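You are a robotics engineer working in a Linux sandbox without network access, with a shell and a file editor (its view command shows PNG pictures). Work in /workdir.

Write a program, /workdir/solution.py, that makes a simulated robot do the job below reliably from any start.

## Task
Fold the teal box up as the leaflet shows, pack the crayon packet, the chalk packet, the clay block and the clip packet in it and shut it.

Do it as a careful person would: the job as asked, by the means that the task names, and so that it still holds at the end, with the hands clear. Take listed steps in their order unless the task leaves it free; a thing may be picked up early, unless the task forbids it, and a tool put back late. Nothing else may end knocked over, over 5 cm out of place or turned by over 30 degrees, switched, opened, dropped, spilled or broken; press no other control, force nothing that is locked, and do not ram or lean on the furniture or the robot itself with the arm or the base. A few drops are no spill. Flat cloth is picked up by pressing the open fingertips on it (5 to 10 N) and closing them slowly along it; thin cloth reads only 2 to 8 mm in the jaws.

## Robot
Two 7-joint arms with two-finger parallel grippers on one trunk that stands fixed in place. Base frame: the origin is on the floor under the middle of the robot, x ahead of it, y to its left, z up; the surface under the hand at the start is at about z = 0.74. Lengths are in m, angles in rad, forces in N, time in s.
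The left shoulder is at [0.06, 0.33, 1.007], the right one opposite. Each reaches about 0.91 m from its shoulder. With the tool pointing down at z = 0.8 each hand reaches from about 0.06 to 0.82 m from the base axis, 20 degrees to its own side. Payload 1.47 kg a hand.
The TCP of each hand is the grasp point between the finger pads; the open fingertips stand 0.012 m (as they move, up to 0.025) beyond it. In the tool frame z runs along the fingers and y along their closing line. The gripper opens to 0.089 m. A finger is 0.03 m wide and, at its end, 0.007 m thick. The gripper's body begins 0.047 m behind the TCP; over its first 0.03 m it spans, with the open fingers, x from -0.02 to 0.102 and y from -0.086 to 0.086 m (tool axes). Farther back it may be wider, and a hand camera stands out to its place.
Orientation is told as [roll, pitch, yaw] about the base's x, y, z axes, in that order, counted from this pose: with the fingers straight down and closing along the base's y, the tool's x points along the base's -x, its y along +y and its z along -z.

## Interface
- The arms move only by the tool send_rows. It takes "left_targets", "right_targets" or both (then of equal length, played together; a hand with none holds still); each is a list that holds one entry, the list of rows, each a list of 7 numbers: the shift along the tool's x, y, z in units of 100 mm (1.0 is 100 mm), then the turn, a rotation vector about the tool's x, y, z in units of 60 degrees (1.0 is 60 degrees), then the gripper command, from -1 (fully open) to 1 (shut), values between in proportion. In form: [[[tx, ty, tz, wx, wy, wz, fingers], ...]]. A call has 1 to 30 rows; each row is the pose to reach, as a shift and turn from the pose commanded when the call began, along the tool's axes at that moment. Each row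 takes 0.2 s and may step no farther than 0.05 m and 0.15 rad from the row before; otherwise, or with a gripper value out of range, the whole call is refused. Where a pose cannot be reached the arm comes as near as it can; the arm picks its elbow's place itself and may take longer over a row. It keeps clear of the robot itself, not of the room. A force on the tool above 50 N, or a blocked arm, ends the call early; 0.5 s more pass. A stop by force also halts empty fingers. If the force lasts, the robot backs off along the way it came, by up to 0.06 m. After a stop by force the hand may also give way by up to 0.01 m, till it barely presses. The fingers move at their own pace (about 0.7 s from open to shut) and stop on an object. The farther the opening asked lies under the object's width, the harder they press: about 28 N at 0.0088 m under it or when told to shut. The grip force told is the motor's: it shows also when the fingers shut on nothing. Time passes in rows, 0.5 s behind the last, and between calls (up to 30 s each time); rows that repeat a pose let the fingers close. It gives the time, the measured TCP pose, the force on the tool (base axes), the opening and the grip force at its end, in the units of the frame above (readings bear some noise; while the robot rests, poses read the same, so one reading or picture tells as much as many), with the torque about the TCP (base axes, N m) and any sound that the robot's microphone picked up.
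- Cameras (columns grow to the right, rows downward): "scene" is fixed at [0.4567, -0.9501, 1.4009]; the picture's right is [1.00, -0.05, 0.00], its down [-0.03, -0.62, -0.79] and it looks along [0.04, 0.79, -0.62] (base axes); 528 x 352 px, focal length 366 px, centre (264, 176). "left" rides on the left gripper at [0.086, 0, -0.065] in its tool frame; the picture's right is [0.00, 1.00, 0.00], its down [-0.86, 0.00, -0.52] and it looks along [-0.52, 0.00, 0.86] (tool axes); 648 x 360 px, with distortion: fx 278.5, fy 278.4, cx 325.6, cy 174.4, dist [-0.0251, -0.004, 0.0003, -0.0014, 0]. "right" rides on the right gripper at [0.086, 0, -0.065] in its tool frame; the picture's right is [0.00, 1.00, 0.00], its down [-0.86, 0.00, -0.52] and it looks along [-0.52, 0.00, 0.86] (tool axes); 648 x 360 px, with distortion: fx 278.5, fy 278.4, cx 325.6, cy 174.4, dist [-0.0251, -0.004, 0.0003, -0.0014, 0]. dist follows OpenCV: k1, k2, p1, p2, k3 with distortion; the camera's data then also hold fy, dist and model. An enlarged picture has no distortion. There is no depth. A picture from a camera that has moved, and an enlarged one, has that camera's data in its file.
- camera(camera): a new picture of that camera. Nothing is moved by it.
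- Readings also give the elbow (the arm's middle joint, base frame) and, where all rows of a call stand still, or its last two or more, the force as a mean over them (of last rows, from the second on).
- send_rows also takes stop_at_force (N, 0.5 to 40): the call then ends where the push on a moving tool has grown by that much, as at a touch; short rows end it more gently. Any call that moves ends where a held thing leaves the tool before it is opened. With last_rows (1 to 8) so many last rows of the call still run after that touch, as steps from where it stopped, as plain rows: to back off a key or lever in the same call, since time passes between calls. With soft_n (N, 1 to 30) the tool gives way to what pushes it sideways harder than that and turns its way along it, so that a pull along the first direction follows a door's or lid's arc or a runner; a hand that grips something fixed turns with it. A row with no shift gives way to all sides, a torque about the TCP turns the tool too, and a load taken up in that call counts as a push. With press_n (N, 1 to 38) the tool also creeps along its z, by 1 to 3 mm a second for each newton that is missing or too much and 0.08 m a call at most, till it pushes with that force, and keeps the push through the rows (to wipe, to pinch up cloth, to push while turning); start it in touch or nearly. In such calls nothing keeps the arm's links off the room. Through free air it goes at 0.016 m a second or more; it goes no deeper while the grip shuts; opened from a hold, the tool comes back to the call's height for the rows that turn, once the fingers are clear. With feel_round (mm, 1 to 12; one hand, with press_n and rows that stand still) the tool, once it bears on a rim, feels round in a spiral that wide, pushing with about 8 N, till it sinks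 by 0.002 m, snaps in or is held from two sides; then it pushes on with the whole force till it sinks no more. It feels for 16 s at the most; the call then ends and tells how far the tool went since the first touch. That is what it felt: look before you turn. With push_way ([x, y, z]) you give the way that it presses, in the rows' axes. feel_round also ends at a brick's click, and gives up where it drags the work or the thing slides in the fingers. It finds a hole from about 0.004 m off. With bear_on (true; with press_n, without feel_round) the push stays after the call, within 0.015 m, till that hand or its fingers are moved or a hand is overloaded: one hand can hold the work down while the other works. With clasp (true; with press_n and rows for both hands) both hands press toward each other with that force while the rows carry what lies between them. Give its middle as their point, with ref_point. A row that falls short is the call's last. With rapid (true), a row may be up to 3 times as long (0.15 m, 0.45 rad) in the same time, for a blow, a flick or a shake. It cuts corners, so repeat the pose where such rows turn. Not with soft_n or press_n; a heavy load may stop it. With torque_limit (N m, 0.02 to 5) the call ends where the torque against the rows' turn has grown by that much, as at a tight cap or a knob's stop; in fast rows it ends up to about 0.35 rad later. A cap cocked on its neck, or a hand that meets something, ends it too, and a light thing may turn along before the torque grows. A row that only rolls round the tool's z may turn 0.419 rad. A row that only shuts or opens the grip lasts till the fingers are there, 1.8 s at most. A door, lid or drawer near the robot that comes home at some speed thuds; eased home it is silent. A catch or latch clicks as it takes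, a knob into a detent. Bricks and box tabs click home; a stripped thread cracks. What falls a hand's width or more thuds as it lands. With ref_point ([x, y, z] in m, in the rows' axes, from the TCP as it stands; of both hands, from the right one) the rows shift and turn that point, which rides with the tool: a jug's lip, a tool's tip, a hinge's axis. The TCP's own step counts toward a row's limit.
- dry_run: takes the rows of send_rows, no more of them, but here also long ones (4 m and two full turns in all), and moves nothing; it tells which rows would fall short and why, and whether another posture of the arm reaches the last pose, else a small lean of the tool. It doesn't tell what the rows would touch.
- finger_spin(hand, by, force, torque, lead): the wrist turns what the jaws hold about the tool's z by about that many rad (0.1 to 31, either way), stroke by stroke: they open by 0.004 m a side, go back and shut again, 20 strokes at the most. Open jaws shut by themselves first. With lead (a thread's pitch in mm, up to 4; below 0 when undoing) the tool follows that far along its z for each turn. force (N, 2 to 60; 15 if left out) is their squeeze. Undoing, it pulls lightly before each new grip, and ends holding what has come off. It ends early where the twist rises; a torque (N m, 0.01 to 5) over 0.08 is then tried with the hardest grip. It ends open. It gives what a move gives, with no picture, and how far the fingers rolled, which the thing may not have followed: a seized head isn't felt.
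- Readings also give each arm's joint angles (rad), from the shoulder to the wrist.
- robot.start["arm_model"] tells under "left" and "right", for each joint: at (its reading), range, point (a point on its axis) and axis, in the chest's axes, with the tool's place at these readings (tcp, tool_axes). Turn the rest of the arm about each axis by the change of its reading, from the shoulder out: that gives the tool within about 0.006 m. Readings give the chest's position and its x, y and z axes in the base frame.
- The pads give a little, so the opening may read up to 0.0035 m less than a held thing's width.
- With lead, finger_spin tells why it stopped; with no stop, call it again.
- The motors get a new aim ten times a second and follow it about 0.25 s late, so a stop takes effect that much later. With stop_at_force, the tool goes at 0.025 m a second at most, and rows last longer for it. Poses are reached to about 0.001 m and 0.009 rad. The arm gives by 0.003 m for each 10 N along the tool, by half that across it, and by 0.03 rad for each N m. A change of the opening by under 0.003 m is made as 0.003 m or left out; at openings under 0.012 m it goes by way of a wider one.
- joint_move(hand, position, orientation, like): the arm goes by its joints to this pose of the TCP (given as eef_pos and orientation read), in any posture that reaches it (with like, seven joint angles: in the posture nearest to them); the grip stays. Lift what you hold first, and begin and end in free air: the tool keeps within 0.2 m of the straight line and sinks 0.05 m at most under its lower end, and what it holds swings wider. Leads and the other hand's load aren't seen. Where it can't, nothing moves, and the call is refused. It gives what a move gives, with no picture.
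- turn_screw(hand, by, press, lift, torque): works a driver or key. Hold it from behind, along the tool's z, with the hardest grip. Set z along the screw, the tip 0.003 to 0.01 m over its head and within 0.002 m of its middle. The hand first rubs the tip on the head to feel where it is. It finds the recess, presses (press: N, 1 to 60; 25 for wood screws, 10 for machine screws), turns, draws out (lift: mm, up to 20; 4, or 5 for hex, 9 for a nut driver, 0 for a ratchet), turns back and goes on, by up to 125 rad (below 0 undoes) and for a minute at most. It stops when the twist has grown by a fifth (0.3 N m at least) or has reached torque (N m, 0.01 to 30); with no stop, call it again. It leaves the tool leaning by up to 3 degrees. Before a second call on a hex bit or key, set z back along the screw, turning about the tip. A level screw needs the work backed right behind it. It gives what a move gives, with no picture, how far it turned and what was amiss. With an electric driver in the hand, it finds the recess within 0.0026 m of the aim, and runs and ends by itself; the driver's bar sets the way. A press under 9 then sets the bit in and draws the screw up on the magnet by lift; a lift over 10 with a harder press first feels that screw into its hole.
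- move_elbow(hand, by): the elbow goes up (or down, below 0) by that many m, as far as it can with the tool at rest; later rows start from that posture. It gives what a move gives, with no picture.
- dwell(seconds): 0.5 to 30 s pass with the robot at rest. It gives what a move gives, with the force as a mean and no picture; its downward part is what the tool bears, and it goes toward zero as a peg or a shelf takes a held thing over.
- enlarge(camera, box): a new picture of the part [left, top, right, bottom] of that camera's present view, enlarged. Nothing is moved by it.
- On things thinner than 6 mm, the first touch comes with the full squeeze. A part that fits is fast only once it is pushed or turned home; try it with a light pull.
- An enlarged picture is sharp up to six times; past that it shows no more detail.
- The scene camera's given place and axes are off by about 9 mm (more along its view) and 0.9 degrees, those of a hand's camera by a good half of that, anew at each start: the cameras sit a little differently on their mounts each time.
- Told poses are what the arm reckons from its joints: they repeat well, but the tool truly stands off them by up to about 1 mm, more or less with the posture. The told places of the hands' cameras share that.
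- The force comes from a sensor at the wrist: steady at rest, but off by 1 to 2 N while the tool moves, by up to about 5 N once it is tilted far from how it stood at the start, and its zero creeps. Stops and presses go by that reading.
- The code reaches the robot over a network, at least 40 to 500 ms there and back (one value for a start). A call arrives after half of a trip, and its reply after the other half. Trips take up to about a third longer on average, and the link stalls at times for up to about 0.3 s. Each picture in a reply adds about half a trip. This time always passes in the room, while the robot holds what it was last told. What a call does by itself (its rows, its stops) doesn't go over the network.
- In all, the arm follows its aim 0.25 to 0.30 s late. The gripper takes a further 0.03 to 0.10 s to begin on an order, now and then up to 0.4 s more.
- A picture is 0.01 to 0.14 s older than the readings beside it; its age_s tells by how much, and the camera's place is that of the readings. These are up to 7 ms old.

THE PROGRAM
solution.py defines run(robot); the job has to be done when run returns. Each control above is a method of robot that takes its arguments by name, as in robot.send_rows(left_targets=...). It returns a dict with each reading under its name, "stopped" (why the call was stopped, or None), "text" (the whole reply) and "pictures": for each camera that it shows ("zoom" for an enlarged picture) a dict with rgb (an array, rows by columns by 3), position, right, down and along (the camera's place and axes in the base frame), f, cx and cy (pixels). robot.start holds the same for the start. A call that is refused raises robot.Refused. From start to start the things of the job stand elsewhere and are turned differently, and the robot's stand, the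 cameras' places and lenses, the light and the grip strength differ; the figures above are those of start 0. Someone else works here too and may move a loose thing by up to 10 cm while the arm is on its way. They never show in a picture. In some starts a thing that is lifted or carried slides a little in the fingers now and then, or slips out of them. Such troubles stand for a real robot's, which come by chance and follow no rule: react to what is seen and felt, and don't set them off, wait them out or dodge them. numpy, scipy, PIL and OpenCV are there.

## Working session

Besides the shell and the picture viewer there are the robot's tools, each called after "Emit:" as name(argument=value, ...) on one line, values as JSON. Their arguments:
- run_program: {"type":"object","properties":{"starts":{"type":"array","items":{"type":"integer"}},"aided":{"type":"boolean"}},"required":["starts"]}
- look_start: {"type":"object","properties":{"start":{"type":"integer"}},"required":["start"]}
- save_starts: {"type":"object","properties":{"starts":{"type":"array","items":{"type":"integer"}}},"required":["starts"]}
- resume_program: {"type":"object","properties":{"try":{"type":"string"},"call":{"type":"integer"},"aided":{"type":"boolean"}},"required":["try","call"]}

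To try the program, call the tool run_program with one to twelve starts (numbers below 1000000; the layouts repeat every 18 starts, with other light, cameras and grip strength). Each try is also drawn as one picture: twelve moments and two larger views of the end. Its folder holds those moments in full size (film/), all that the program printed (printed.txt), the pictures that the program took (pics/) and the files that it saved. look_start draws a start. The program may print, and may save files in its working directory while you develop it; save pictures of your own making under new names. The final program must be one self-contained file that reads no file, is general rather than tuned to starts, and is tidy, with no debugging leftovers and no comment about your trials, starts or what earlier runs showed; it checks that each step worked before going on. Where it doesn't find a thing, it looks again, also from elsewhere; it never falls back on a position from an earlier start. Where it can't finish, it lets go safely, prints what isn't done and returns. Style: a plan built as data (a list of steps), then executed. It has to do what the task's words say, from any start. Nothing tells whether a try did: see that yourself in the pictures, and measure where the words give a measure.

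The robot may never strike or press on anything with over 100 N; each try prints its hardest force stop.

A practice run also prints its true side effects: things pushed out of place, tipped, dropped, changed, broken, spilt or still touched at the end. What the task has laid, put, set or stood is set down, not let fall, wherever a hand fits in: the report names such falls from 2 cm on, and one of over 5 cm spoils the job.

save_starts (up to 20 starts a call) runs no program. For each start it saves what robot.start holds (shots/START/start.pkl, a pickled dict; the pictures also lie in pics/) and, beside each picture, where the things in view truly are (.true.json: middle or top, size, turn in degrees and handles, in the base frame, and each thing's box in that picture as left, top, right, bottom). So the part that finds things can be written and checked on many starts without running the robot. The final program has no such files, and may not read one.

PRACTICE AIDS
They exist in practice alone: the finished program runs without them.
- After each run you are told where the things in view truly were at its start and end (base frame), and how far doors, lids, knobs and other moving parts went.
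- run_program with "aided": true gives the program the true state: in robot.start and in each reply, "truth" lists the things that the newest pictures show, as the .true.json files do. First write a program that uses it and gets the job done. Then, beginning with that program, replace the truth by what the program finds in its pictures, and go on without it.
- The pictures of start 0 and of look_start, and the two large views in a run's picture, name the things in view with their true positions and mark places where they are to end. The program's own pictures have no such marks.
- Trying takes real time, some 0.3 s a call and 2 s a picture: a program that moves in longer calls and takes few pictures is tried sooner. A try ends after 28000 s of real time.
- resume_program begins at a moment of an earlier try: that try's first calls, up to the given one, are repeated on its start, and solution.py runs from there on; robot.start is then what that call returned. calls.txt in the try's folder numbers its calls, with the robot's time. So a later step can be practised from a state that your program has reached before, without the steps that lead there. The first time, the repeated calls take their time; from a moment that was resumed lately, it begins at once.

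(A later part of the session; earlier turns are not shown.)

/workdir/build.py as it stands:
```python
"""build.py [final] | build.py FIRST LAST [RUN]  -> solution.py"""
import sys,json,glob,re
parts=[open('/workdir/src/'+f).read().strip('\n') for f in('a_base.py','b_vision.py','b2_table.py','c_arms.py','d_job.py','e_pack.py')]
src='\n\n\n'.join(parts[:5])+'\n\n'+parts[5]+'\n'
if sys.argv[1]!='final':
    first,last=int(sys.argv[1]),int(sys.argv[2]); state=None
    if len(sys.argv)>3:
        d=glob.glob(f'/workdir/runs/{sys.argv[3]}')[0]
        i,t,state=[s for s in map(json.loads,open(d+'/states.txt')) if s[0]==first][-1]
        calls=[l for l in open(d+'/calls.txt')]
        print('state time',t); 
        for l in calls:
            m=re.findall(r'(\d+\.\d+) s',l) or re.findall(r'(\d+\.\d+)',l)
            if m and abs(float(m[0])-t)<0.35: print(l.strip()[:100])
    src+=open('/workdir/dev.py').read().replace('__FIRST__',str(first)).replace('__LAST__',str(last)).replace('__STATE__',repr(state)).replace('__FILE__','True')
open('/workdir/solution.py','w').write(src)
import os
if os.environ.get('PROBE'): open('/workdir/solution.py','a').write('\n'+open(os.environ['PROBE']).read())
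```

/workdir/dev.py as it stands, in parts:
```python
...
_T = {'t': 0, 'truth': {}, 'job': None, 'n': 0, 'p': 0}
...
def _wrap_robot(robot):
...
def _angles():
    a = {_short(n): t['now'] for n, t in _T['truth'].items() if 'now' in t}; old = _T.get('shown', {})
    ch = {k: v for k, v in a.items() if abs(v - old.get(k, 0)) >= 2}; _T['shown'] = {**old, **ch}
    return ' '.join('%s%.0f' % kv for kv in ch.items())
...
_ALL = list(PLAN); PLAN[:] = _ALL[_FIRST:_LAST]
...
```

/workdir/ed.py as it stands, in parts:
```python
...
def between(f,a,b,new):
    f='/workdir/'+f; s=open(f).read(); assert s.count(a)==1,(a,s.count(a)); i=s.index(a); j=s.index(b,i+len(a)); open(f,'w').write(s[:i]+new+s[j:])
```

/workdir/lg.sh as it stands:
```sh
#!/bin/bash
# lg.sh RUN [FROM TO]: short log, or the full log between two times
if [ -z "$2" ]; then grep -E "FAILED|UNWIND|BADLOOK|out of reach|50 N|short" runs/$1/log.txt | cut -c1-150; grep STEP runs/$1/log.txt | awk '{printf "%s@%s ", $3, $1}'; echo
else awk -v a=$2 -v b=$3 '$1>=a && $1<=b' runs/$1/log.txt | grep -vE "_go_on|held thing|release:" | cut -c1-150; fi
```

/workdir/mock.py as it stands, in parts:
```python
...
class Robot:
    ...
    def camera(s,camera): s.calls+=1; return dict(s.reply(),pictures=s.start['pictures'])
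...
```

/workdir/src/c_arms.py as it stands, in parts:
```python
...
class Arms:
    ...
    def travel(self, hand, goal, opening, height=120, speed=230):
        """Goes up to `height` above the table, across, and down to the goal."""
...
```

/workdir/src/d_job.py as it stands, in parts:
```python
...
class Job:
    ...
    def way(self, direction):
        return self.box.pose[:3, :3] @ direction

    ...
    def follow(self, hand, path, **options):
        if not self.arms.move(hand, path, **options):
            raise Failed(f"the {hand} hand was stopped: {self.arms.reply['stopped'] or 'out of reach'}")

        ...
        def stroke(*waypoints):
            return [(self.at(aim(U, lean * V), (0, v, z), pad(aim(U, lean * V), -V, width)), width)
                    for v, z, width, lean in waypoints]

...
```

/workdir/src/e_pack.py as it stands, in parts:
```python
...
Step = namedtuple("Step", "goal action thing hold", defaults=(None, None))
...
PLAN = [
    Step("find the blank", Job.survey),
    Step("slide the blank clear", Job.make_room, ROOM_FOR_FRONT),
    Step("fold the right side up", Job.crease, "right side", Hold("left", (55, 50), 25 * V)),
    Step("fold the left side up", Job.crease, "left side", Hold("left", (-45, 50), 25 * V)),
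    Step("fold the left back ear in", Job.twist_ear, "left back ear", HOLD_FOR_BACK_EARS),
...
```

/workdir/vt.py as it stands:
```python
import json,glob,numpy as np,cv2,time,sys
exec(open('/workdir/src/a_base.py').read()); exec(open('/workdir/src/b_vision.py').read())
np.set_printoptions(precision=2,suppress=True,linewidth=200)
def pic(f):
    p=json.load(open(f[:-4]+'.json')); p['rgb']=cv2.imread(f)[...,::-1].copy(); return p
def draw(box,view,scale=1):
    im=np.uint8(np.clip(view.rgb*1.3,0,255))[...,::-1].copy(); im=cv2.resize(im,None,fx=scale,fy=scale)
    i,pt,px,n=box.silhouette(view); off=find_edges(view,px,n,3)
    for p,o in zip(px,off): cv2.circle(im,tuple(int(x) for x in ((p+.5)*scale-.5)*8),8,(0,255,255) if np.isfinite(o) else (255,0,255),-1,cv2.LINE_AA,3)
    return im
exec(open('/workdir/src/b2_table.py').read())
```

```bash
cd /workdir && cat ev.py; for s in 36 37; do echo == $s; grep -E "LOOK|STEP" runs/058_start$s/log.txt | head -48 | cut -c1-100; done
```

```text
"""ev.py RUN..: refits the logged looks"""
from lk import *
from multiprocessing import Pool
def one(a):
    run,n=a
    l,v=load(run,n)
    if not l['truth'] or l['step'] in (0,None): return None
    ang={**l['angles'],**{k:x for k,x in l['now'].items() if k in l['doubt'] and l['states'] and k in l['states'][0]}}
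    if l['step']==20 and l['now'].get('lid',0)>80: ang['flap']=86; ang['back wall']=88
    b=fit_box(Box(np.add(l['truth'],(2,-2,0.5)),ang),[v],l['doubt'],(16,8,4,3),16)
    return run,n,l['step'],l['hand'][0],*(b.place[:2]-l['truth'][:2]),wrapped(b.place[2]-l['truth'][2]),b.error,b.count,mismatch(b,v)
if __name__=='__main__':
    jobs=[]
    for run in sys.argv[1:]:
        seen={int(m) for m in re.findall(r'LOOK #(\d+)',open(f'runs/{run}/log.txt').read())}
        jobs+=[(run,n) for n in sorted(seen) if n>8]
    R=[r for r in Pool(2).map(one,jobs) if r]
    for hand in 'lr':
      for name,steps in (('flat',(1,2,3)),('ears',(4,5,6,7)),('front',(8,9)),('wings',(10,11,12,13,14)),('lid',(15,16,17,18,19)),('shut',(20,))):
        A=np.array([r[4:] for r in R if r[2] in steps and r[3]==hand])
        if len(A): print(hand,name,len(A),'rms',np.sqrt((A[:,:3]**2).mean(0)),'max',abs(A[:,:3]).max(0),'e',np.percentile(A[:,3],[50,100]),'n',np.percentile(A[:,4],[0,50]),'m',A[:,5].max().round())
    for r in R:
        if r[7]>1.5 or r[9]>500 or max(abs(r[4]),abs(r[5]))>4.5: print(r[:4],np.array(r[4:]))
== 36
   0 STEP 0 find the blank #0
  14  LOOK #2 467.4 -209.2 23.0 | 5.4 6.8 -0.0 | e0.34 n289 m0 
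  26  LOOK #5 462.5 -215.7 22.8 | 0.5 0.3 -0.2 | e0.28 n774 m0 
  40  LOOK #8 461.9 -215.5 22.6 | -0.1 0.5 -0.4 | e0.35 n455 m0 
  40 STEP 1 slide the blank clear #19
  45  LOOK #9 461.8 -215.5 22.7 | -0.2 0.5 -0.3 | e0.43 n180 m0 
  75  LOOK #10 474.8 -206.7 7.2 | -0.2 -0.7 0.2 | e0.36 n195 m0 
  75 STEP 2 fold the right side up #35
  80  LOOK #11 475.0 -206.7 7.2 | -0.0 -0.7 0.2 | e0.39 n186 m0 
  87  LOOK #12 475.2 -207.0 7.1 | 0.2 -1.0 0.1 | e0.40 n161 m0 
 121  LOOK #13 486.2 -210.6 11.2 | 0.2 -0.6 0.2 | e0.40 n190 m0 rfe-16/-11 rbe-11/-11
 121 STEP 3 fold the left side up #56
 128  LOOK #14 484.3 -210.4 11.5 | -0.7 -0.4 0.5 | e0.39 n185 m0 rfe-16/-11
 135  LOOK #15 484.2 -210.6 11.5 | -0.8 -0.6 0.5 | e0.40 n162 m0 rfe-16/-11
 168  LOOK #16 480.8 -214.5 9.4 | -0.2 -0.5 0.4 | e0.45 n163 m141 rfe-16/-11 ls84/84 lfe-16/-5 lbe-5
 168 STEP 4 fold the left back ear in #78
 175  LOOK #17 481.0 -213.5 9.4 | -0.0 -0.5 0.4 | e0.42 n203 m287 rfe-16/-11 lfe-16/-5
 182  LOOK #18 481.1 -213.5 9.3 | 0.1 -0.5 0.3 | e0.44 n193 m353 rfe-16/-11 lfe-16/-5
 213  LOOK #19 480.9 -213.2 9.4 | -0.1 -0.2 0.4 | e0.43 n196 m293 rfe-16/-11 lfe-16/-5
 213 STEP 5 fold the right back ear in #98
 240  LOOK #20 481.4 -212.8 9.4 | -0.6 0.2 0.4 | e0.45 n187 m0 rfe-16/-11 lfe-16/-5
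 240 STEP 6 fold the left front ear in #108
 247  LOOK #21 481.1 -212.4 9.5 | 0.1 0.6 0.5 | e0.44 n195 m293 rfe-16/-11 lfe-16/-5
 254  LOOK #22 481.4 -212.9 9.5 | 0.4 0.1 0.5 | e0.43 n192 m294 rfe-16/-11 lfe-16/-5
 281  LOOK #23 482.2 -212.8 9.7 | 0.2 0.2 -0.3 | e0.44 n189 m0 rfe-16/-11
 281 STEP 7 fold the right front ear in #127
 287  LOOK #24 482.2 -212.7 9.6 | 0.2 0.3 -0.4 | e0.42 n190 m0 rfe-16/-11
 294  LOOK #25 482.4 -212.9 9.6 | 0.4 0.1 0.6 | e0.43 n182 m0 rfe-16/-11
 325  LOOK #26 482.3 -212.8 9.5 | 0.3 0.2 0.5 | e0.50 n177 m0 
 325 STEP 8 fold the front wall up #146
 333  LOOK #27 484.0 -213.1 9.6 | 2.0 -1.1 -0.4 | e0.29 n211 m0 
 340  LOOK #28 484.1 -213.0 9.6 | 2.1 -1.0 -0.4 | e0.29 n197 m0 
 369  LOOK #29 487.4 -219.1 9.4 | 3.4 -3.1 -0.6 | e0.63 n180 m0 fw39/40 iw2/8
 369 STEP 9 roll the inner wall down #167
 395  BADLOOK #30 486.1 -215.6 9.8 | 3.1 -4.6 -0.2 | e0.69 n134 m6335 fw35/38 wt24/44 iw3/21
 395  LOOK #30 485.9 -215.2 9.8 | 2.9 -4.2 -0.2 | e0.68 n182 m0 fw34/38 wt47/44 iw21/21
 411  LOOK #32 482.5 -211.7 10.1 | 0.5 0.3 0.1 | e0.43 n237 m0 rs87/86 fw40/37 wt44/44 iw19/21
 420  LOOK #33 482.2 -211.6 10.0 | 0.2 0.4 0.0 | e0.48 n143 m0 fw38/37
 440  LOOK #34 466.9 -212.2 5.6 | -0.1 0.8 -0.4 | e0.51 n141 m0 fw36/36
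 440 STEP 9 roll the inner wall down #202
 444  LOOK #35 469.6 -216.3 5.5 | 2.6 -3.3 -0.5 | e0.65 n201 m0 fw33/36 wt45/44 iw23/21
 452  LOOK #36 470.0 -216.2 5.5 | 3.0 -3.2 -0.5 | e0.67 n186 m0 
 478  BADLOOK #37 470.7 -215.3 5.5 | 2.7 -3.3 -0.5 | e0.65 n140 m1148 fw38/37 wt29/45 iw7/23
 478  LOOK #37 470.1 -215.0 5.6 | 2.1 -3.0 -0.4 | e0.65 n184 m0 fw34/37 wt48/45 iw22/23
 495  LOOK #39 467.9 -211.4 5.9 | -0.1 0.6 -0.1 | e0.44 n207 m0 fw41/37
 503  LOOK #40 467.6 -211.1 5.8 | -0.4 0.9 -0.2 | e0.48 n142 m0 fw37/37
 503 STEP 9 roll the inner wall down #234
 506  LOOK #41 470.3 -215.6 5.6 | 2.3 -3.6 -0.4 | e0.64 n197 m0 fw33/37
== 37
   0 STEP 0 find the blank #0
  13  LOOK #2 495.6 -276.3 28.7 | 0.6 0.7 0.7 | e0.42 n313 m0 
  26  LOOK #5 492.7 -276.2 28.3 | -2.3 0.8 0.3 | e0.26 n853 m0 
  41  LOOK #8 494.6 -275.5 28.1 | -0.4 1.5 0.1 | e0.27 n563 m0 
  41 STEP 1 slide the blank clear #19
  46  LOOK #9 494.1 -276.5 28.3 | -0.9 0.5 0.3 | e0.36 n187 m0 
  73  LOOK #10 490.2 -240.6 10.7 | -0.8 0.4 -0.3 | e0.36 n204 m0 
  94  LOOK #11 479.8 -233.2 4.6 | -1.2 0.8 0.6 | e0.39 n194 m0 
  94 STEP 2 fold the right side up #43
  98  LOOK #12 479.9 -233.2 4.6 | -1.1 0.8 0.6 | e0.40 n184 m0 
 106  LOOK #13 480.0 -233.6 4.6 | -1.0 0.4 0.6 | e0.40 n169 m0 
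 140  LOOK #14 483.2 -235.0 6.2 | -0.8 1.0 0.2 | e0.39 n196 m0 rs90/90 rfe-16/-26 rbe-26/-26
 140 STEP 3 fold the left side up #63
 147  LOOK #15 482.2 -233.8 6.3 | -0.8 1.2 0.3 | e0.39 n214 m0 rfe-16/-26
 154  LOOK #16 482.2 -233.9 6.3 | -0.8 1.1 0.3 | e0.40 n193 m0 rfe-16/-26
 189  LOOK #17 475.4 -238.4 4.0 | -0.6 0.6 -0.0 | e0.40 n185 m145 rfe-16/-26 ls84/84 lfe-16/-7 lbe-7
 189 STEP 4 fold the left back ear in #85
 197  LOOK #18 476.0 -236.9 3.9 | -1.0 1.1 -0.1 | e0.39 n221 m0 rfe-16/-26 lfe-16/-7
 204  LOOK #19 476.0 -236.8 3.8 | -1.0 1.2 -0.2 | e0.41 n212 m0 rfe-16/-26 lfe-16/-6
 236  LOOK #20 474.2 -236.1 3.2 | -0.8 0.9 0.2 | e0.40 n223 m0 rfe-16/-26 lfe-16/-6
 236 STEP 5 fold the right back ear in #105
 264  LOOK #21 473.7 -235.3 3.1 | -1.3 1.7 0.1 | e0.44 n207 m0 rs88/88 rfe-16/-26 lfe-16/-6
 264 STEP 6 fold the left front ear in #115
 271  LOOK #22 473.7 -235.4 3.1 | -1.3 1.6 0.1 | e0.43 n206 m0 rfe-16/-26 lfe-16/-6
 278  LOOK #23 474.0 -236.0 3.2 | -1.0 1.0 0.2 | e0.43 n197 m0 rfe-16/-26 lfe-16/-6
 305  LOOK #24 474.5 -235.3 3.4 | -0.5 1.7 0.4 | e0.43 n190 m0 rfe-16/-26
 305 STEP 7 fold the right front ear in #134
 312  LOOK #25 474.1 -235.8 3.4 | -0.9 1.2 0.4 | e0.42 n196 m0 rfe-16/-26
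 320  LOOK #26 474.3 -236.0 3.3 | -0.7 1.0 0.3 | e0.42 n191 m0 rfe-16/-26
 353  LOOK #27 471.9 -235.1 2.7 | -1.1 0.9 -0.3 | e0.48 n195 m0 
 353 STEP 8 fold the front wall up #153
 362  LOOK #28 473.5 -236.1 2.7 | 0.5 -0.1 -0.3 | e0.32 n204 m0 
 370  LOOK #29 473.6 -236.1 2.8 | 0.6 -0.1 -0.2 | e0.32 n188 m0 
 401  LOOK #30 474.9 -244.0 2.5 | 1.9 -3.0 -0.5 | e0.68 n172 m0 fw38/40 iw3/8
 401 STEP 9 roll the inner wall down #174
 426  BADLOOK #31 475.6 -244.1 2.4 | 2.6 -4.1 -0.6 | e0.66 n135 m2472 rs88/90 fw36/35 wt25/58 iw4/9
 426  LOOK #31 474.9 -243.7 2.5 | 1.9 -3.7 -0.5 | e0.64 n174 m0 rs89/90 fw32/35 wt48/58 iw23/9
 443  LOOK #33 471.8 -238.1 2.7 | -1.2 0.9 -0.3 | e0.45 n210 m0 fw40/35 wt48/58 iw23/9
 451  LOOK #34 471.7 -238.2 2.6 | -1.3 0.8 -0.4 | e0.51 n152 m0 fw37/35 wt47/58 iw23/9
 451 STEP 9 roll the inner wall down #199
 455  LOOK #35 473.8 -242.9 2.5 | 0.8 -3.9 -0.5 | e0.66 n187 m0 fw31/35 wt47/58 iw25/9
 462  LOOK #36 473.9 -243.0 2.5 | 0.9 -4.0 -0.5 | e0.66 n175 m0 wt46/58 iw25/9
 491  BADLOOK #37 474.5 -244.1 2.5 | 1.5 -4.1 -0.5 | e0.68 n135 m2574 fw35/37 wt24/50 iw3/8
 491  BADLOOK #37 474.0 -244.5 2.6 | 1.0 -4.5 -0.4 | e0.79 n121 m4071 fw96/37 wt85/50 iw94/8
 508  LOOK #39 472.3 -239.5 2.7 | -0.7 0.5 -0.3 | e0.49 n209 m3169 fw45/36 wt59/50 iw40/8
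 516  LOOK #40 471.7 -239.0 2.6 | -1.3 1.0 -0.4 | e0.51 n155 m0 fw39/36 wt56/50 iw39/8
 516 STEP 9 roll the inner wall down #233
 520  LOOK #41 474.1 -243.6 2.5 | 1.1 -3.6 -0.5 | e0.67 n180 m0 fw33/36 wt45/50 iw17/8
```

```bash
cd /workdir && sed -n 110,330p src/b_vision.py
```

```text
            normal /= np.linalg.norm(normal, axis=1, keepdims=True) + 1e-12
            found.append((np.full(keep.sum(), index), point[keep], pixel[keep], normal))
        index, point, pixel, normal = (np.concatenate(part) for part in zip(*found))
        others = self.hits(view, pixel + 0.5 * normal)
        others[index, np.arange(len(index))] = False
        free = ~others.any(axis=0) & ~self.covers(view, pixel + 6 * normal)
        return index[free], point[free], pixel[free], normal[free]


# ---------------------------------------------------------------- pictures

WOOD = np.array([140.0, 120.0, 88.0])


class Mount:
    """Corrects a camera's told place: by a shift and a turn on its hand, and by a shift in the room."""

    def __init__(self):
        self.on_hand, self.in_room = np.zeros(6), np.zeros(3)

    def correct(self, told):
        swing = Rotation.from_rotvec(self.on_hand[3:], degrees=True).as_matrix()
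        return shifted(told, self.in_room) @ frame(swing, self.on_hand[:3])


class View:
    """A hand camera's picture, freed of distortion and of its colour cast."""

    def __init__(self, picture, mount):
        self.focal = np.array([picture["f"], picture.get("fy", picture["f"])])
        self.centre = np.array([picture["cx"], picture["cy"]])
        lens = np.array([[self.focal[0], 0, self.centre[0]], [0, self.focal[1], self.centre[1]], [0, 0, 1]])
        rgb = cv2.undistort(np.ascontiguousarray(picture["rgb"][..., :3]), lens,
                            np.array(picture.get("dist", np.zeros(5)), float))
        self.rgb = cv2.GaussianBlur(np.float32(rgb), (0, 0), 0.8)
        axes = Rotation.from_matrix(np.column_stack([picture[key] for key in ("right", "down", "along")]))
        self.told = frame(axes.as_matrix(), 1000 * np.array(picture["position"]))
        self.mount = mount
        brown = self.rgb[self._brown()]
        if len(brown) > 4000 and np.percentile(brown[:, 1], 95) > 80:
            self.rgb *= WOOD / np.median(brown[brown[:, 1] > 0.75 * np.percentile(brown[:, 1], 95)], axis=0)
        red, green, blue = self.rgb.transpose(2, 0, 1)
        self.tint = (green + blue) / 2 - red
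        self.teal = (red < 0.75 * green - 3) & (blue > 0.72 * green) & (blue < 1.3 * green)
        self.wood = self._brown()
        self.table = self.wood | self._brown(darkest=24, palest=0.76)
        self.dark = (self.rgb.max(axis=2) < 55) & ~self.teal

    def _brown(self, darkest=45, palest=0.85):
        red, green, blue = self.rgb.transpose(2, 0, 1)
        return (red > green) & (red < 1.45 * green) & (blue < palest * green) & (blue > green / 2) & (green > darkest)

    @property
    def pose(self):
        return self.mount.correct(self.told)

    def project(self, points):
        local = carry(np.linalg.inv(self.pose), points)
        return self.centre + self.focal * local[..., :2] / np.maximum(local[..., 2:], 1e-3)

    def rays(self, pixels):
        return np.column_stack([(pixels - self.centre) / self.focal, np.ones(len(pixels))]) @ self.pose[:3, :3].T

    def on_level(self, pixels, height):
        rays, eye = self.rays(pixels), self.pose[:3, 3]
        return eye + rays * ((height - eye[2]) / np.minimum(rays[:, 2], -0.05))[:, None]

    def shows(self, pixels, margin=0):
        return ((pixels >= margin) & (pixels <= np.array(self.teal.shape[::-1]) - 1 - margin)).all(axis=-1)

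    @staticmethod
    def read(layer, pixels):
        return ndimage.map_coordinates(np.float32(layer), [pixels[..., 1], pixels[..., 0]], order=1)

    def grid(self, step):
        rows, columns = np.mgrid[step // 2:self.teal.shape[0]:step, step // 2:self.teal.shape[1]:step]
        return np.column_stack([columns.ravel(), rows.ravel()]), rows.shape


def largest_patch(mask):
    labels, count = ndimage.label(mask)
    return labels == 1 + np.argmax(np.bincount(labels.ravel())[1:]) if count else mask


def find_edges(view, pixel, normal, reach):
    """How far along each normal the card ends and the table begins; NaN where that is not seen."""
    steps, half = np.arange(-reach - 3, reach + 3.1, 0.5), 6
    line = pixel[:, None] + steps[:, None] * normal[:, None]
    tint, teal, wood = (view.read(layer, line) for layer in (view.tint, view.teal, view.table))
    valid = (teal[:, :-2 * half] > 0.9) & (wood[:, 2 * half:] > 0.9)
    drop = (tint[:, half - 2:-half - 2] - tint[:, half + 2:tint.shape[1] - half + 2]) * valid
    best = np.argmax(drop / (1 + np.abs(steps[half:-half]) / (2 * reach)), axis=1)
    window = np.take_along_axis(tint, best[:, None] + np.arange(2 * half + 1), axis=1)
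    share = (window - window[:, -1:]) / np.maximum(window[:, :1] - window[:, -1:], 1)
    return np.where(drop.max(axis=1) > 6, steps[best] + 0.5 * (share.sum(axis=1) - 0.5), np.nan)


def fit_box(box, views, doubt, reaches, slack=20.0, mount=None):
    """Lays the box's outline on the edges in the views, and returns the box that fits.

    `doubt` names the angles that may be off, and by how much; `slack` does so for the place.
    A `mount` that is given is corrected along the way.
    """
    names = list(doubt)
    prior = np.concatenate([box.place, [box.angles[name] for name in names], [0] * 6 if mount else []])
    spread = np.concatenate([[slack, slack, slack / 4], list(doubt.values()), [6] * 3 + [0.7] * 3 if mount else []])

    def unpack(values):
        if mount:
            mount.on_hand = values[-6:]
        return Box(values[:3], {**box.angles, **dict(zip(names, values[3:]))})

    def misses(values, edges):
        poses = unpack(values).panel_poses()
        stack = np.array([poses[name] for name in PANELS])
        gaps = []
        for view, index, point, seen, normal in edges:
            placed = np.einsum("nij,nj->ni", stack[index, :3, :3], point) + stack[index, :3, 3]
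            gaps.append(((view.project(placed) - seen) * normal).sum(axis=1))
        return np.concatenate(gaps)

    values = prior
    for reach in reaches:
        edges = []
        for view in views:
            index, point, pixel, normal = unpack(values).silhouette(view)
            offset = find_edges(view, pixel, normal, reach)
            seen = np.isfinite(offset)
            edges.append((view, index[seen], point[seen], (pixel + offset[:, None] * normal)[seen], normal[seen]))
        gaps = misses(values, edges)
        slopes = np.column_stack([(misses(values + 0.01 * step, edges) - gaps) / 0.01 for step in np.eye(len(values))])
        for scale in (reach, reach / 2, reach / 3, reach / 4):
            weights = 0.3 / (1 + (gaps / scale) ** 2)
            firmness = slopes.T @ (weights[:, None] * slopes) + np.diag(spread ** -2.0)
            values = values - np.linalg.solve(firmness, slopes.T @ (weights * gaps) + (values - prior) / spread ** 2)
            gaps = misses(values, edges)
    fitted = unpack(values)
    fitted.error = (np.sqrt(np.diag(np.linalg.inv(firmness)))[:3] * (1, 1, 3)).max()
    fitted.count = len(gaps)  # DEV
    return fitted


def mismatch(box, view):
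    """The area in mm2 where the picture shows table in place of the box, or more card beside it."""
    pixels, shape = view.grid(4)
    covered = box.covers(view, pixels).reshape(shape)
    teal, wood = (layer[pixels[:, 1], pixels[:, 0]].reshape(shape) for layer in (view.teal, view.wood))
    joined = ndimage.binary_propagation(teal & covered, mask=teal)
    wrong = ndimage.binary_opening(covered & wood, np.ones((3, 3)))
    extras, count = ndimage.label(ndimage.binary_opening(joined & ~covered, np.ones((2, 2))))
    for extra in (extras == index + 1 for index in range(count)):
        around = ndimage.binary_dilation(extra, iterations=3) & ~teal
        if wood[around].sum() > 0.3 * around.sum():    # the teal drawings on the leaflet lie on white
            wrong |= extra
    depth = carry(np.linalg.inv(view.pose), view.on_level(pixels[wrong.ravel()], TABLE))[:, 2]
    return ((4 * np.minimum(depth, 450) / view.focal[0]) ** 2).sum()


def search_box(angles, view, yaws):
    """The place at which a box folded like this best covers the largest teal patch of a view from above."""
    pixels, shape = view.grid(8)
    patch = largest_patch(ndimage.binary_opening(view.teal, iterations=2))[pixels[:, 1], pixels[:, 0]]
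    if patch.sum() < 30:
        return None
    known = patch | view.wood[pixels[:, 1], pixels[:, 0]]
    ground = view.on_level(pixels, TABLE)[:, :2]
    trials = []
    for yaw in yaws:
        box = Box([*ground[patch].mean(axis=0), yaw], angles)
        for _ in range(4):
            covered = box.covers(view, pixels) & known
            overlap = (covered & patch).sum() / (covered | patch).sum()
            trials.append((overlap, Box(box.place, angles)))
            box.place[:2] += ground[patch].mean(axis=0) - ground[covered].mean(axis=0) if covered.any() else 0
    return max(trials, key=lambda trial: trial[0])[1]
```

```bash
cd /workdir && cat lk.py; python3 lk.py 058_start36:29 058_start36:28 058_start37:30 058_start40:29
```

```text
"""lk.py RUN N [N..]: draws looks with the mismatch"""
from vt import *
import re
def load(run,n):
    L=[json.loads(l) for l in open(f'runs/{run}/looks.txt')]; l=[x for x in L if x['n']==n][0]
    f=sorted((f for f in glob.glob(f'runs/{run}/pics/*.png') if '/000_' not in f),key=lambda f:int(f.split('/')[-1].split('_')[0]))[n-1]
    assert np.linalg.norm(1000*np.array(json.load(open(f[:-4]+'.json'))['position'])-l['at'])<2,f
    m=Mount(); m.on_hand=np.array(l['mount'][:6]); m.in_room=np.array(l['mount'][6:])
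    return l,View(pic(f),m)
if __name__=='__main__':
    ims=[]
    for a in sys.argv[1:]:
        run,n=a.split(':'); l,v=load(run,int(n))
        ang={**l['angles'],**{k:x for k,x in l['now'].items() if k in l['doubt']}}
        b=fit_box(Box(l['truth'] or l['place'],ang),[v],l['doubt'],(8,4,3)); im=draw(b,v)
        px,sh=v.grid(4); cov=b.covers(v,px)
        for p in px[cov&v.wood[px[:,1],px[:,0]]]: im[p[1],p[0]]=(0,0,255)
        for p in px[~cov&v.teal[px[:,1],px[:,0]]]: im[p[1],p[0]]=(255,255,255)
        print(a,b.place,b.error,b.count,mismatch(b,v)); ims.append(im)
    if len(ims)%2: ims.append(ims[0]*0)
    cv2.imwrite('v/m.png',np.vstack([np.hstack(ims[i:i+2]) for i in range(0,len(ims),2)]))
058_start36:29 [ 487.36 -219.07    9.46] 0.6363379288423482 180 0.0
058_start36:28 [ 484.04 -212.97    9.61] 0.2850706979119347 197 0.0
058_start37:30 [ 474.87 -244.01    2.51] 0.68207760103024 171 0.0
058_start40:29 [ 474.99 -147.04    3.08] 0.559784814375274 161 0.0
```

View /workdir/v/m.png

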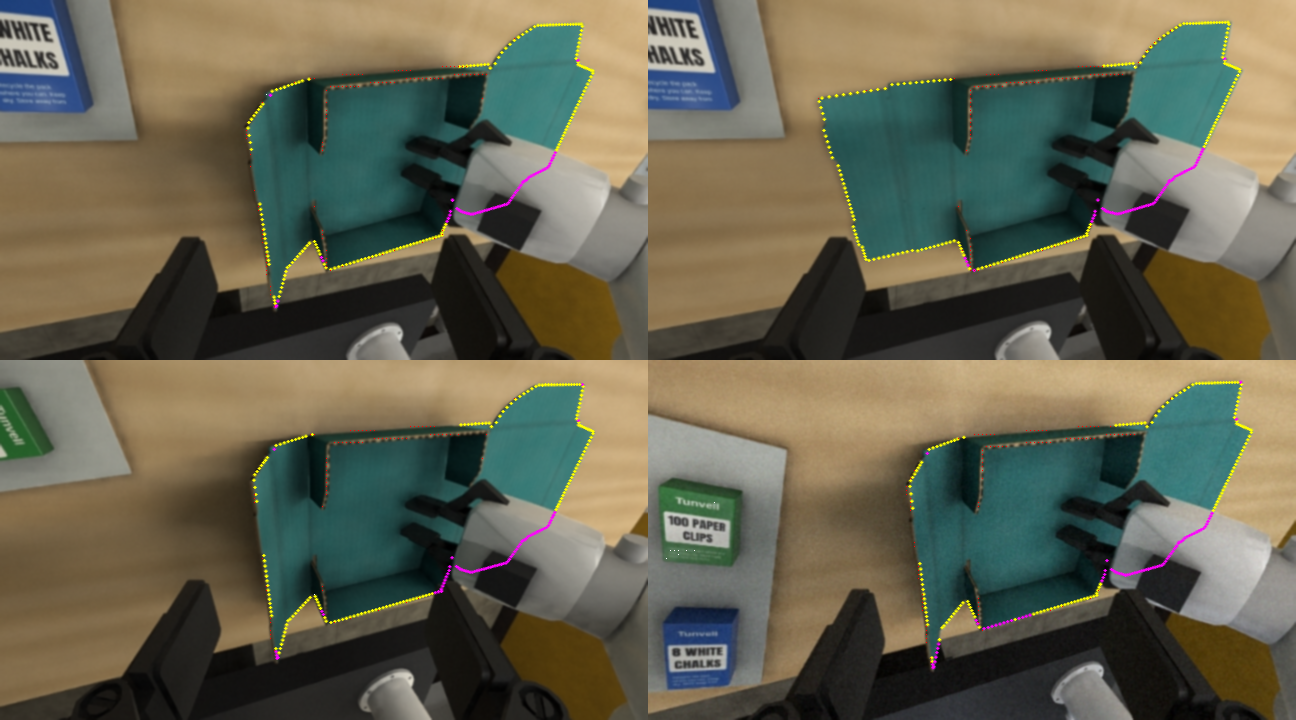

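```bash
cd /workdir && python3 - <<'E'
from ed import *
between('src/d_job.py','            self.arms.travel(hand, *stroke((185, 58, 0, 25))[0])','            for pinch in (','''            self.arms.travel(hand, *stroke((185, 58, 50, 25))[0])
            self.follow(hand, stroke((150, 58, 50, 25), (110, 68, 50, 35), (80, 76, 50, 45)), speed=80)
            self.follow(hand, stroke((59, 76, 50, 48), (53, 68, 48, 35), (49, 57, 46, 22), (48, 46, 45, 14),
                                     (49, 35, 43, 9), (53, 23, 39, 5), (57, 13, 35, 0), (60, 6, 32, 0)),
                        speed=40, rest=1)
''')
E
sed -n '/def roll_front/,/for pinch/p' src/d_job.py; cat ed.py
cat > p2.py <<'E'
_follow = Job.follow
def _each(job, hand, path, **kw):
    for p in path: _follow(job, hand, [p], **kw)
Job.follow = _each
ATTEMPTS = 1
_roll = PLAN[0].action
def _biased(job):
    b = _T['truth'].get('teal box')
    job.box.place[:2] += job.way(BIAS * V)[:2]
    _roll(job)
_ALL[9] = PLAN[0] = PLAN[0]._replace(action=_biased)
E
cat > mk9.sh <<'E'
#!/bin/bash
(cat p2.py; echo "BIAS = $2") > p2b.py; [ -n "$3" ] && echo "Job.follow = _follow" >> p2b.py; PROBE=p2b.py python3 build.py 9 10 $1
E
chmod +x mk9.sh; ./mk9.sh 058_start36 0
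```

```text
    def roll_front(self):
        """Pushes the front wall upright, rolls the inner wall down inside it and clicks its tabs home."""
        hand = "left"

        def stroke(*waypoints):
            return [(self.at(aim(U, lean * V), (0, v, z), pad(aim(U, lean * V), -V, width)), width)
                    for v, z, width, lean in waypoints]

        self.begin(FRONT, FRONT_STATES.values())
        if self.box.angles["front wall"] < 80:
            self.arms.clicks = 0
            self.arms.travel(hand, *stroke((185, 58, 50, 25))[0])
            self.follow(hand, stroke((150, 58, 50, 25), (110, 68, 50, 35), (80, 76, 50, 45)), speed=80)
            self.follow(hand, stroke((59, 76, 50, 48), (53, 68, 48, 35), (49, 57, 46, 22), (48, 46, 45, 14),
                                     (49, 35, 43, 9), (53, 23, 39, 5), (57, 13, 35, 0), (60, 6, 32, 0)),
                        speed=40, rest=1)
            for pinch in ((65, 5, 25, 0), (72, 6, 18, 0), (82, 8, 0, 0), (85, 12, 0, 0), (87, 16, 0, 0),
def sub(f,a,b,n=1):
    f='/workdir/'+f; s=open(f).read(); assert s.count(a)==n,(f,a[:60],s.count(a)); open(f,'w').write(s.replace(a,b))
def between(f,a,b,new):
    f='/workdir/'+f; s=open(f).read(); assert s.count(a)==1,(a,s.count(a)); i=s.index(a); j=s.index(b,i+len(a)); open(f,'w').write(s[:i]+new+s[j:])
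state time 368.7
166 368.7 s send_rows
167 368.9 s camera
```

Emit:
resume_program(try="058_start36", call=166, aided=true)

```text
start 36: the program ran to its end; ended at 412 s after 31 calls; force stops 0; side effects: none; picture: runs/060_start36/film.png
truly, at the start (base frame, m): teal box middle [0.462, -0.216, 0.741], turned -157.0 degrees; crayon packet middle [0.578, 0.161, 0.757], turned -88.0 degrees; teal box inside top [0.462, -0.217, 0.743], turned -157.0 degrees; chalk packet middle [0.58, 0.071, 0.759], turned -88.0 degrees; clay block middle [0.708, 0.165, 0.758], turned -88.0 degrees; clip packet middle [0.71, 0.075, 0.758], turned -88.0 degrees; teal box left back ear middle [0.623, -0.27, 0.741], turned to 0.0 degrees (shut 90.0, open 0.0); teal box back wall middle [0.505, -0.32, 0.741], turned to -0.0 degrees (shut 90.0, open 0.0); teal box left side middle [0.58, -0.166, 0.741], turned to 0.0 degrees (shut 90.0, open 0.0); box leaflet middle [0.798, -0.257, 0.873], turned -77.0 degrees; teal box left lid wing middle [0.656, -0.378, 0.741], turned to 0.0 degrees (shut 90.0, open 0.0); teal box lid middle [0.547, -0.42, 0.741], turned to 0.0 degrees (shut 90.0, open 0.0); teal box left front ear middle [0.536, -0.063, 0.741], turned to -0.0 degrees (shut 90.0, open 0.0); teal box front wall middle [0.418, -0.111, 0.741], turned to -0.0 degrees (shut 90.0, open 0.0); teal box right back ear middle [0.387, -0.369, 0.741], turned to 0.0 degrees (shut 90.0, open 0.0); order board middle [0.644, 0.118, 0.744], turned -88.0 degrees
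truly, at the end (base frame, m): teal box middle [0.483, -0.215, 0.741], turned -170.0 degrees; crayon packet middle [0.578, 0.161, 0.757], turned -88.0 degrees; teal box inside top [0.483, -0.217, 0.743], turned -170.0 degrees; chalk packet middle [0.58, 0.071, 0.759], turned -88.0 degrees; clay block middle [0.708, 0.165, 0.758], turned -88.0 degrees; clip packet middle [0.71, 0.075, 0.758], turned -88.0 degrees; teal box left back ear middle [0.571, -0.286, 0.771], turned to 87.4 degrees (shut 90.0, open 0.0); teal box right back ear middle [0.425, -0.311, 0.77], turned to 87.5 degrees (shut 90.0, open 0.0); teal box back wall middle [0.502, -0.327, 0.742], turned to 0.0 degrees (shut 90.0, open 0.0); teal box left side middle [0.586, -0.198, 0.768], turned to 84.6 degrees (shut 90.0, open 0.0); teal box right side middle [0.381, -0.233, 0.768], turned to 86.5 degrees (shut 90.0, open 0.0); teal box inner wall middle [0.464, -0.107, 0.814], turned to 9.9 degrees (shut 90.0, open 0.0); teal box left front ear middle [0.542, -0.119, 0.771], turned to 87.6 degrees (shut 90.0, open 0.0); teal box right front ear middle [0.396, -0.145, 0.77], turned to 87.5 degrees (shut 90.0, open 0.0); teal box front wall middle [0.466, -0.114, 0.762], turned to 51.5 degrees (shut 90.0, open 0.0); teal box wall top middle [0.463, -0.098, 0.786], turned to 47.4 degrees (shut 90.0, open 0.0)
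truly, parts that move: teal box left back ear turns from 90 (shut) to 0 (open) degrees: 0 at the start, 0 to 87.5 on the way, 87.4 at the end; teal box back wall turns from 90 (shut) to 0 (open) degrees: -0 at the start, -0 to 0.2 on the way, 0 at the end; teal box left side turns from 90 (shut) to 0 (open) degrees: 0 at the start, 0 to 88.4 on the way, 84.6 at the end; teal box left lid wing turns from 90 (shut) to 0 (open) degrees: 0 at the start, 0 to 0.1 on the way, 0.1 at the end; teal box lid turns from 90 (shut) to 0 (open) degrees: 0 at the start, -0.2 to 0 on the way, -0 at the end; teal box left front ear turns from 90 (shut) to 0 (open) degrees: -0 at the start, -0 to 98.8 on the way, 87.6 at the end; teal box front wall turns from 90 (shut) to 0 (open) degrees: -0 at the start, -0 to 90.9 on the way, 51.5 at the end; teal box right back ear turns from 90 (shut) to 0 (open) degrees: 0 at the start, 0 to 87.6 on the way, 87.5 at the end
Could not roll the inner wall down: the inner wall sprang back
Not done: roll the inner wall down
```

```bash
cd /workdir && ./lg.sh 060_start36 0 9999 | cut -c1-120
```

```text
 369 STEP 9 roll the inner wall down #0
 372    _each:1584 l 0.3 172.8 48.4 w49.8 F 1 1 -0   iw8 lbe88 rbe88 wt19 ls84 rs86 fw44 lfe88 rfe88
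 373    _each:1584 l -0.2 130.7 54.3 w49.8 F 1 2 -0   wt22 fw72
 374    _each:1584 l -0.0 97.5 60.1 w49.8 F 0 3 0   fw90 lfe91 rfe90
 376    _each:1584 l -0.1 76.2 60.0 w51.3 F 0 3 2   iw14 wt35 rfe93
 377    _each:1584 l 0.3 72.5 56.9 w48.3 F 1 3 3   iw17 wt48 lfe94 rfe97
 378    _each:1584 l 0.3 70.4 52.0 w47.5 F -1 4 5 off3  wt60 lfe96 rfe100
 380    _each:1584 l 0.7 69.7 48.4 w47.5 F -2 6 10 off8  iw19 wt68
 381    _each:1584 l 0.7 69.4 45.9 w47.9 F -4 9 19 off14  iw23
 382    _each:1584 l 3.4 75.3 30.9 w42.9 F -1 11 14 off10  iw18 wt72 ls87 lfe99
 384    _each:1584 l 3.6 78.0 21.7 w39.9 F -1 10 14 off10  wt74 rfe97
 385    _each:1584 l 3.9 78.6 18.7 w39.9 F -1 12 18 off13  iw22
 386    _each:1584 l 4.1 78.9 17.0 w39.9 F -1 9 17 off12  lfe96
 388    _each:1584 l 4.0 79.7 16.7 w39.1 F 1 4 12 off10  wt76 rfe94
 389    _each:1584 l 4.0 80.1 16.7 w38.8 F 2 3 10 off9  
 391    _each:1584 l 3.1 83.3 16.6 w33.4 F 4 -1 4 off6  wt84 fw88 lfe92 rfe92
 392    _each:1584 l 2.4 85.7 16.7 w33.4 F 5 -3 0   rs88 fw86 lfe89 rfe89
 394    _each:1584 l 2.1 88.2 20.3 w33.1 F 4 -2 -0   fw83
 396    _after_stop:653 r -1.7 -39.0 8.0 w31.5 F -4 -3 29 off15  iw15 wt81 fw89 lfe94 rfe93
 397    _play:641 l 2.1 82.4 19.7 w33.4 F -0 3 9 off6  
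 397    _each:1584 l 2.1 82.4 19.7 w33.4 F -0 3 9 off6  
 400    _after_stop:653 r -1.9 -39.2 7.9 w31.5 F -5 -2 31 off15  iw11 wt56 ls85 fw82 lfe88 rfe89
 401    _play:641 l -0.5 83.4 80.3 w30.0 F 0 1 0   
 401    _each:1584 l -0.5 83.4 80.3 w30.0 F 0 1 0   
 404  LOOK #1 486.8 -220.0 9.7 | 2.8 -4.0 -0.3 | e0.69 n159 m0 fw48/52 wt44/47 iw17/10
 404 FAILED 9 Failed('the inner wall sprang back')
 406    let_go:1395 l 76.0 130.9 188.1 w88.9 F 0 0 -0   wt47 fw52
 407    let_go:1396 l 76.0 130.9 188.1 w88.9 F 0 0 -0   
 410    _play:641 r -2.1 -34.6 78.7 w29.6 F -1 -1 -0   
 412    let_go:1398 l 93.1 229.8 187.4 w88.9 F 0 1 -0   
```

```bash
cd /workdir && ls runs/060_start36/ runs/060_start36/film runs/060_start36/pics; cat runs/060_start36/calls.txt | tail -40 | head -30
```

```text
runs/060_start36/:
calls.txt
film
film.png
joints.txt
log.txt
looks.txt
pics
printed.txt
solution.py

runs/060_start36/film:
00_367s.png
01_367s.png
02_386s.png
03_386s.png
04_386s.png
05_386s.png
06_407s.png
07_407s.png
08_407s.png
09_407s.png
10_412s.png
11_412s.png

runs/060_start36/pics:
232_left.json
232_left.png
158 350.1 s send_rows
159 351.8 s send_rows
160 353.1 s send_rows
161 356.2 s send_rows
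162 358.7 s send_rows
163 363.0 s send_rows
164 365.5 s send_rows
165 367.0 s send_rows
166 368.7 s send_rows
167 370.6 s send_rows
168 371.9 s send_rows
169 373.2 s send_rows
170 374.3 s send_rows
171 375.8 s send_rows
172 377.1 s send_rows
173 378.4 s send_rows
174 379.5 s send_rows
175 380.8 s send_rows
176 382.3 s send_rows
177 384.0 s send_rows
178 385.1 s send_rows
179 386.4 s send_rows
180 387.7 s send_rows
181 389.0 s send_rows
182 390.9 s send_rows
183 392.2 s send_rows
184 393.5 s send_rows
185 394.9 s send_rows
186 396.2 s send_rows
187 397.1 s send_rows
```

```bash
cd /workdir && cat > p3.py <<'E'
def _shots(job):
    for cam, box in (("left", None), ("scene", [200, 90, 340, 190])):
        r = job.robot.enlarge(camera=cam, box=box) if box else job.robot.camera(camera=cam)
    print(_angles(), [(t['name'][9:], t['now']) for t in r['truth'] if 'now' in t])
PLAN[:] = [Step("x", _shots)]; _ALL.append(PLAN[0])
def run(robot):
    job = Job(_wrap_robot(robot)); _shots(job)
E
PROBE=p3.py python3 build.py 0 1; python3 -c "
import cv2
a=cv2.imread('/workdir/runs/060_start36/film/02_386s.png'); print(a.shape)"
```

```text
(400, 640, 3)
```

Emit:
resume_program(try="060_start36", call=175, aided=true)

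```text
start 36: the program ran to its end; ended at 381 s after 2 calls; force stops 0; side effects: art box is still touched; art box front is still touched; art box inner is still touched; picture: runs/061_start36/film.png
truly, at the start (base frame, m): teal box middle [0.462, -0.216, 0.741], turned -157.0 degrees; crayon packet middle [0.578, 0.161, 0.757], turned -88.0 degrees; teal box inside top [0.462, -0.217, 0.743], turned -157.0 degrees; chalk packet middle [0.58, 0.071, 0.759], turned -88.0 degrees; clay block middle [0.708, 0.165, 0.758], turned -88.0 degrees; clip packet middle [0.71, 0.075, 0.758], turned -88.0 degrees; teal box left back ear middle [0.623, -0.27, 0.741], turned to 0.0 degrees (shut 90.0, open 0.0); teal box back wall middle [0.505, -0.32, 0.741], turned to -0.0 degrees (shut 90.0, open 0.0); teal box left side middle [0.58, -0.166, 0.741], turned to 0.0 degrees (shut 90.0, open 0.0); box leaflet middle [0.798, -0.257, 0.873], turned -77.0 degrees; teal box left lid wing middle [0.656, -0.378, 0.741], turned to 0.0 degrees (shut 90.0, open 0.0); teal box lid middle [0.547, -0.42, 0.741], turned to 0.0 degrees (shut 90.0, open 0.0); teal box left front ear middle [0.536, -0.063, 0.741], turned to -0.0 degrees (shut 90.0, open 0.0); teal box front wall middle [0.418, -0.111, 0.741], turned to -0.0 degrees (shut 90.0, open 0.0); teal box right back ear middle [0.387, -0.369, 0.741], turned to 0.0 degrees (shut 90.0, open 0.0); order board middle [0.644, 0.118, 0.744], turned -88.0 degrees
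truly, at the end (base frame, m): teal box middle [0.484, -0.216, 0.741], turned -170.0 degrees; crayon packet middle [0.578, 0.161, 0.757], turned -88.0 degrees; teal box inside top [0.485, -0.218, 0.743], turned -170.0 degrees; clay block middle [0.708, 0.165, 0.758], turned -88.0 degrees; clip packet middle [0.71, 0.075, 0.758], turned -88.0 degrees; teal box wall top middle [0.471, -0.135, 0.796], turned to 69.6 degrees (shut 90.0, open 0.0); teal box inner wall middle [0.475, -0.163, 0.795], turned to 22.8 degrees (shut 90.0, open 0.0); teal box front wall middle [0.47, -0.131, 0.768], turned to 90.8 degrees (shut 90.0, open 0.0); teal box back wall middle [0.503, -0.328, 0.741], turned to 0.2 degrees (shut 90.0, open 0.0); teal box left back ear middle [0.571, -0.287, 0.77], turned to 87.5 degrees (shut 90.0, open 0.0); teal box left front ear middle [0.544, -0.125, 0.77], turned to 97.8 degrees (shut 90.0, open 0.0); teal box right back ear middle [0.425, -0.311, 0.77], turned to 87.6 degrees (shut 90.0, open 0.0); teal box right front ear middle [0.398, -0.151, 0.77], turned to 98.9 degrees (shut 90.0, open 0.0); teal box left side middle [0.586, -0.199, 0.768], turned to 85.9 degrees (shut 90.0, open 0.0); teal box right side middle [0.382, -0.233, 0.768], turned to 86.0 degrees (shut 90.0, open 0.0); teal box lid middle [0.521, -0.434, 0.742], turned to -0.2 degrees (shut 90.0, open 0.0)
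truly, parts that move: teal box left back ear turns from 90 (shut) to 0 (open) degrees: 0 at the start, 0 to 87.5 on the way, 87.5 at the end; teal box back wall turns from 90 (shut) to 0 (open) degrees: -0 at the start, -0 to 0.2 on the way, 0.2 at the end; teal box left side turns from 90 (shut) to 0 (open) degrees: 0 at the start, 0 to 85.9 on the way, 85.9 at the end; teal box left lid wing turns from 90 (shut) to 0 (open) degrees: 0 at the start, 0 to 0.1 on the way, 0.1 at the end; teal box lid turns from 90 (shut) to 0 (open) degrees: 0 at the start, -0.2 to 0 on the way, -0.2 at the end; teal box left front ear turns from 90 (shut) to 0 (open) degrees: -0 at the start, -0 to 97.8 on the way, 97.8 at the end; teal box front wall turns from 90 (shut) to 0 (open) degrees: -0 at the start, -0 to 90.9 on the way, 90.8 at the end; teal box right back ear turns from 90 (shut) to 0 (open) degrees: 0 at the start, 0 to 87.6 on the way, 87.6 at the end
wt70 iw23 fw91 lbe88 lfe98 rbe88 rfe99 ls86 rs86 [('wall top', 69.6), ('inner wall', 22.8), ('front wall', 90.8), ('back wall', 0.2), ('left back ear', 87.5), ('left front ear', 97.8), ('right back ear', 87.6), ('right front ear', 98.9), ('left side', 85.9), ('right side', 86.0), ('lid', -0.2), ('left lid wing', 0.1)]
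```

```bash
cd /workdir && ls runs/061_start36/pics; python3 - <<'E'
import cv2,glob,numpy as np
f=sorted(glob.glob('/workdir/runs/061_start36/pics/*.png'))
ims=[cv2.imread(x) for x in f]
ims=[cv2.resize(i,(1100,int(i.shape[0]*1100/i.shape[1]))) for i in ims]
cv2.imwrite('/workdir/v/m.png',np.vstack(ims))
E
```

```text
216_left.json
216_left.png
217_zoom.json
217_zoom.png
```

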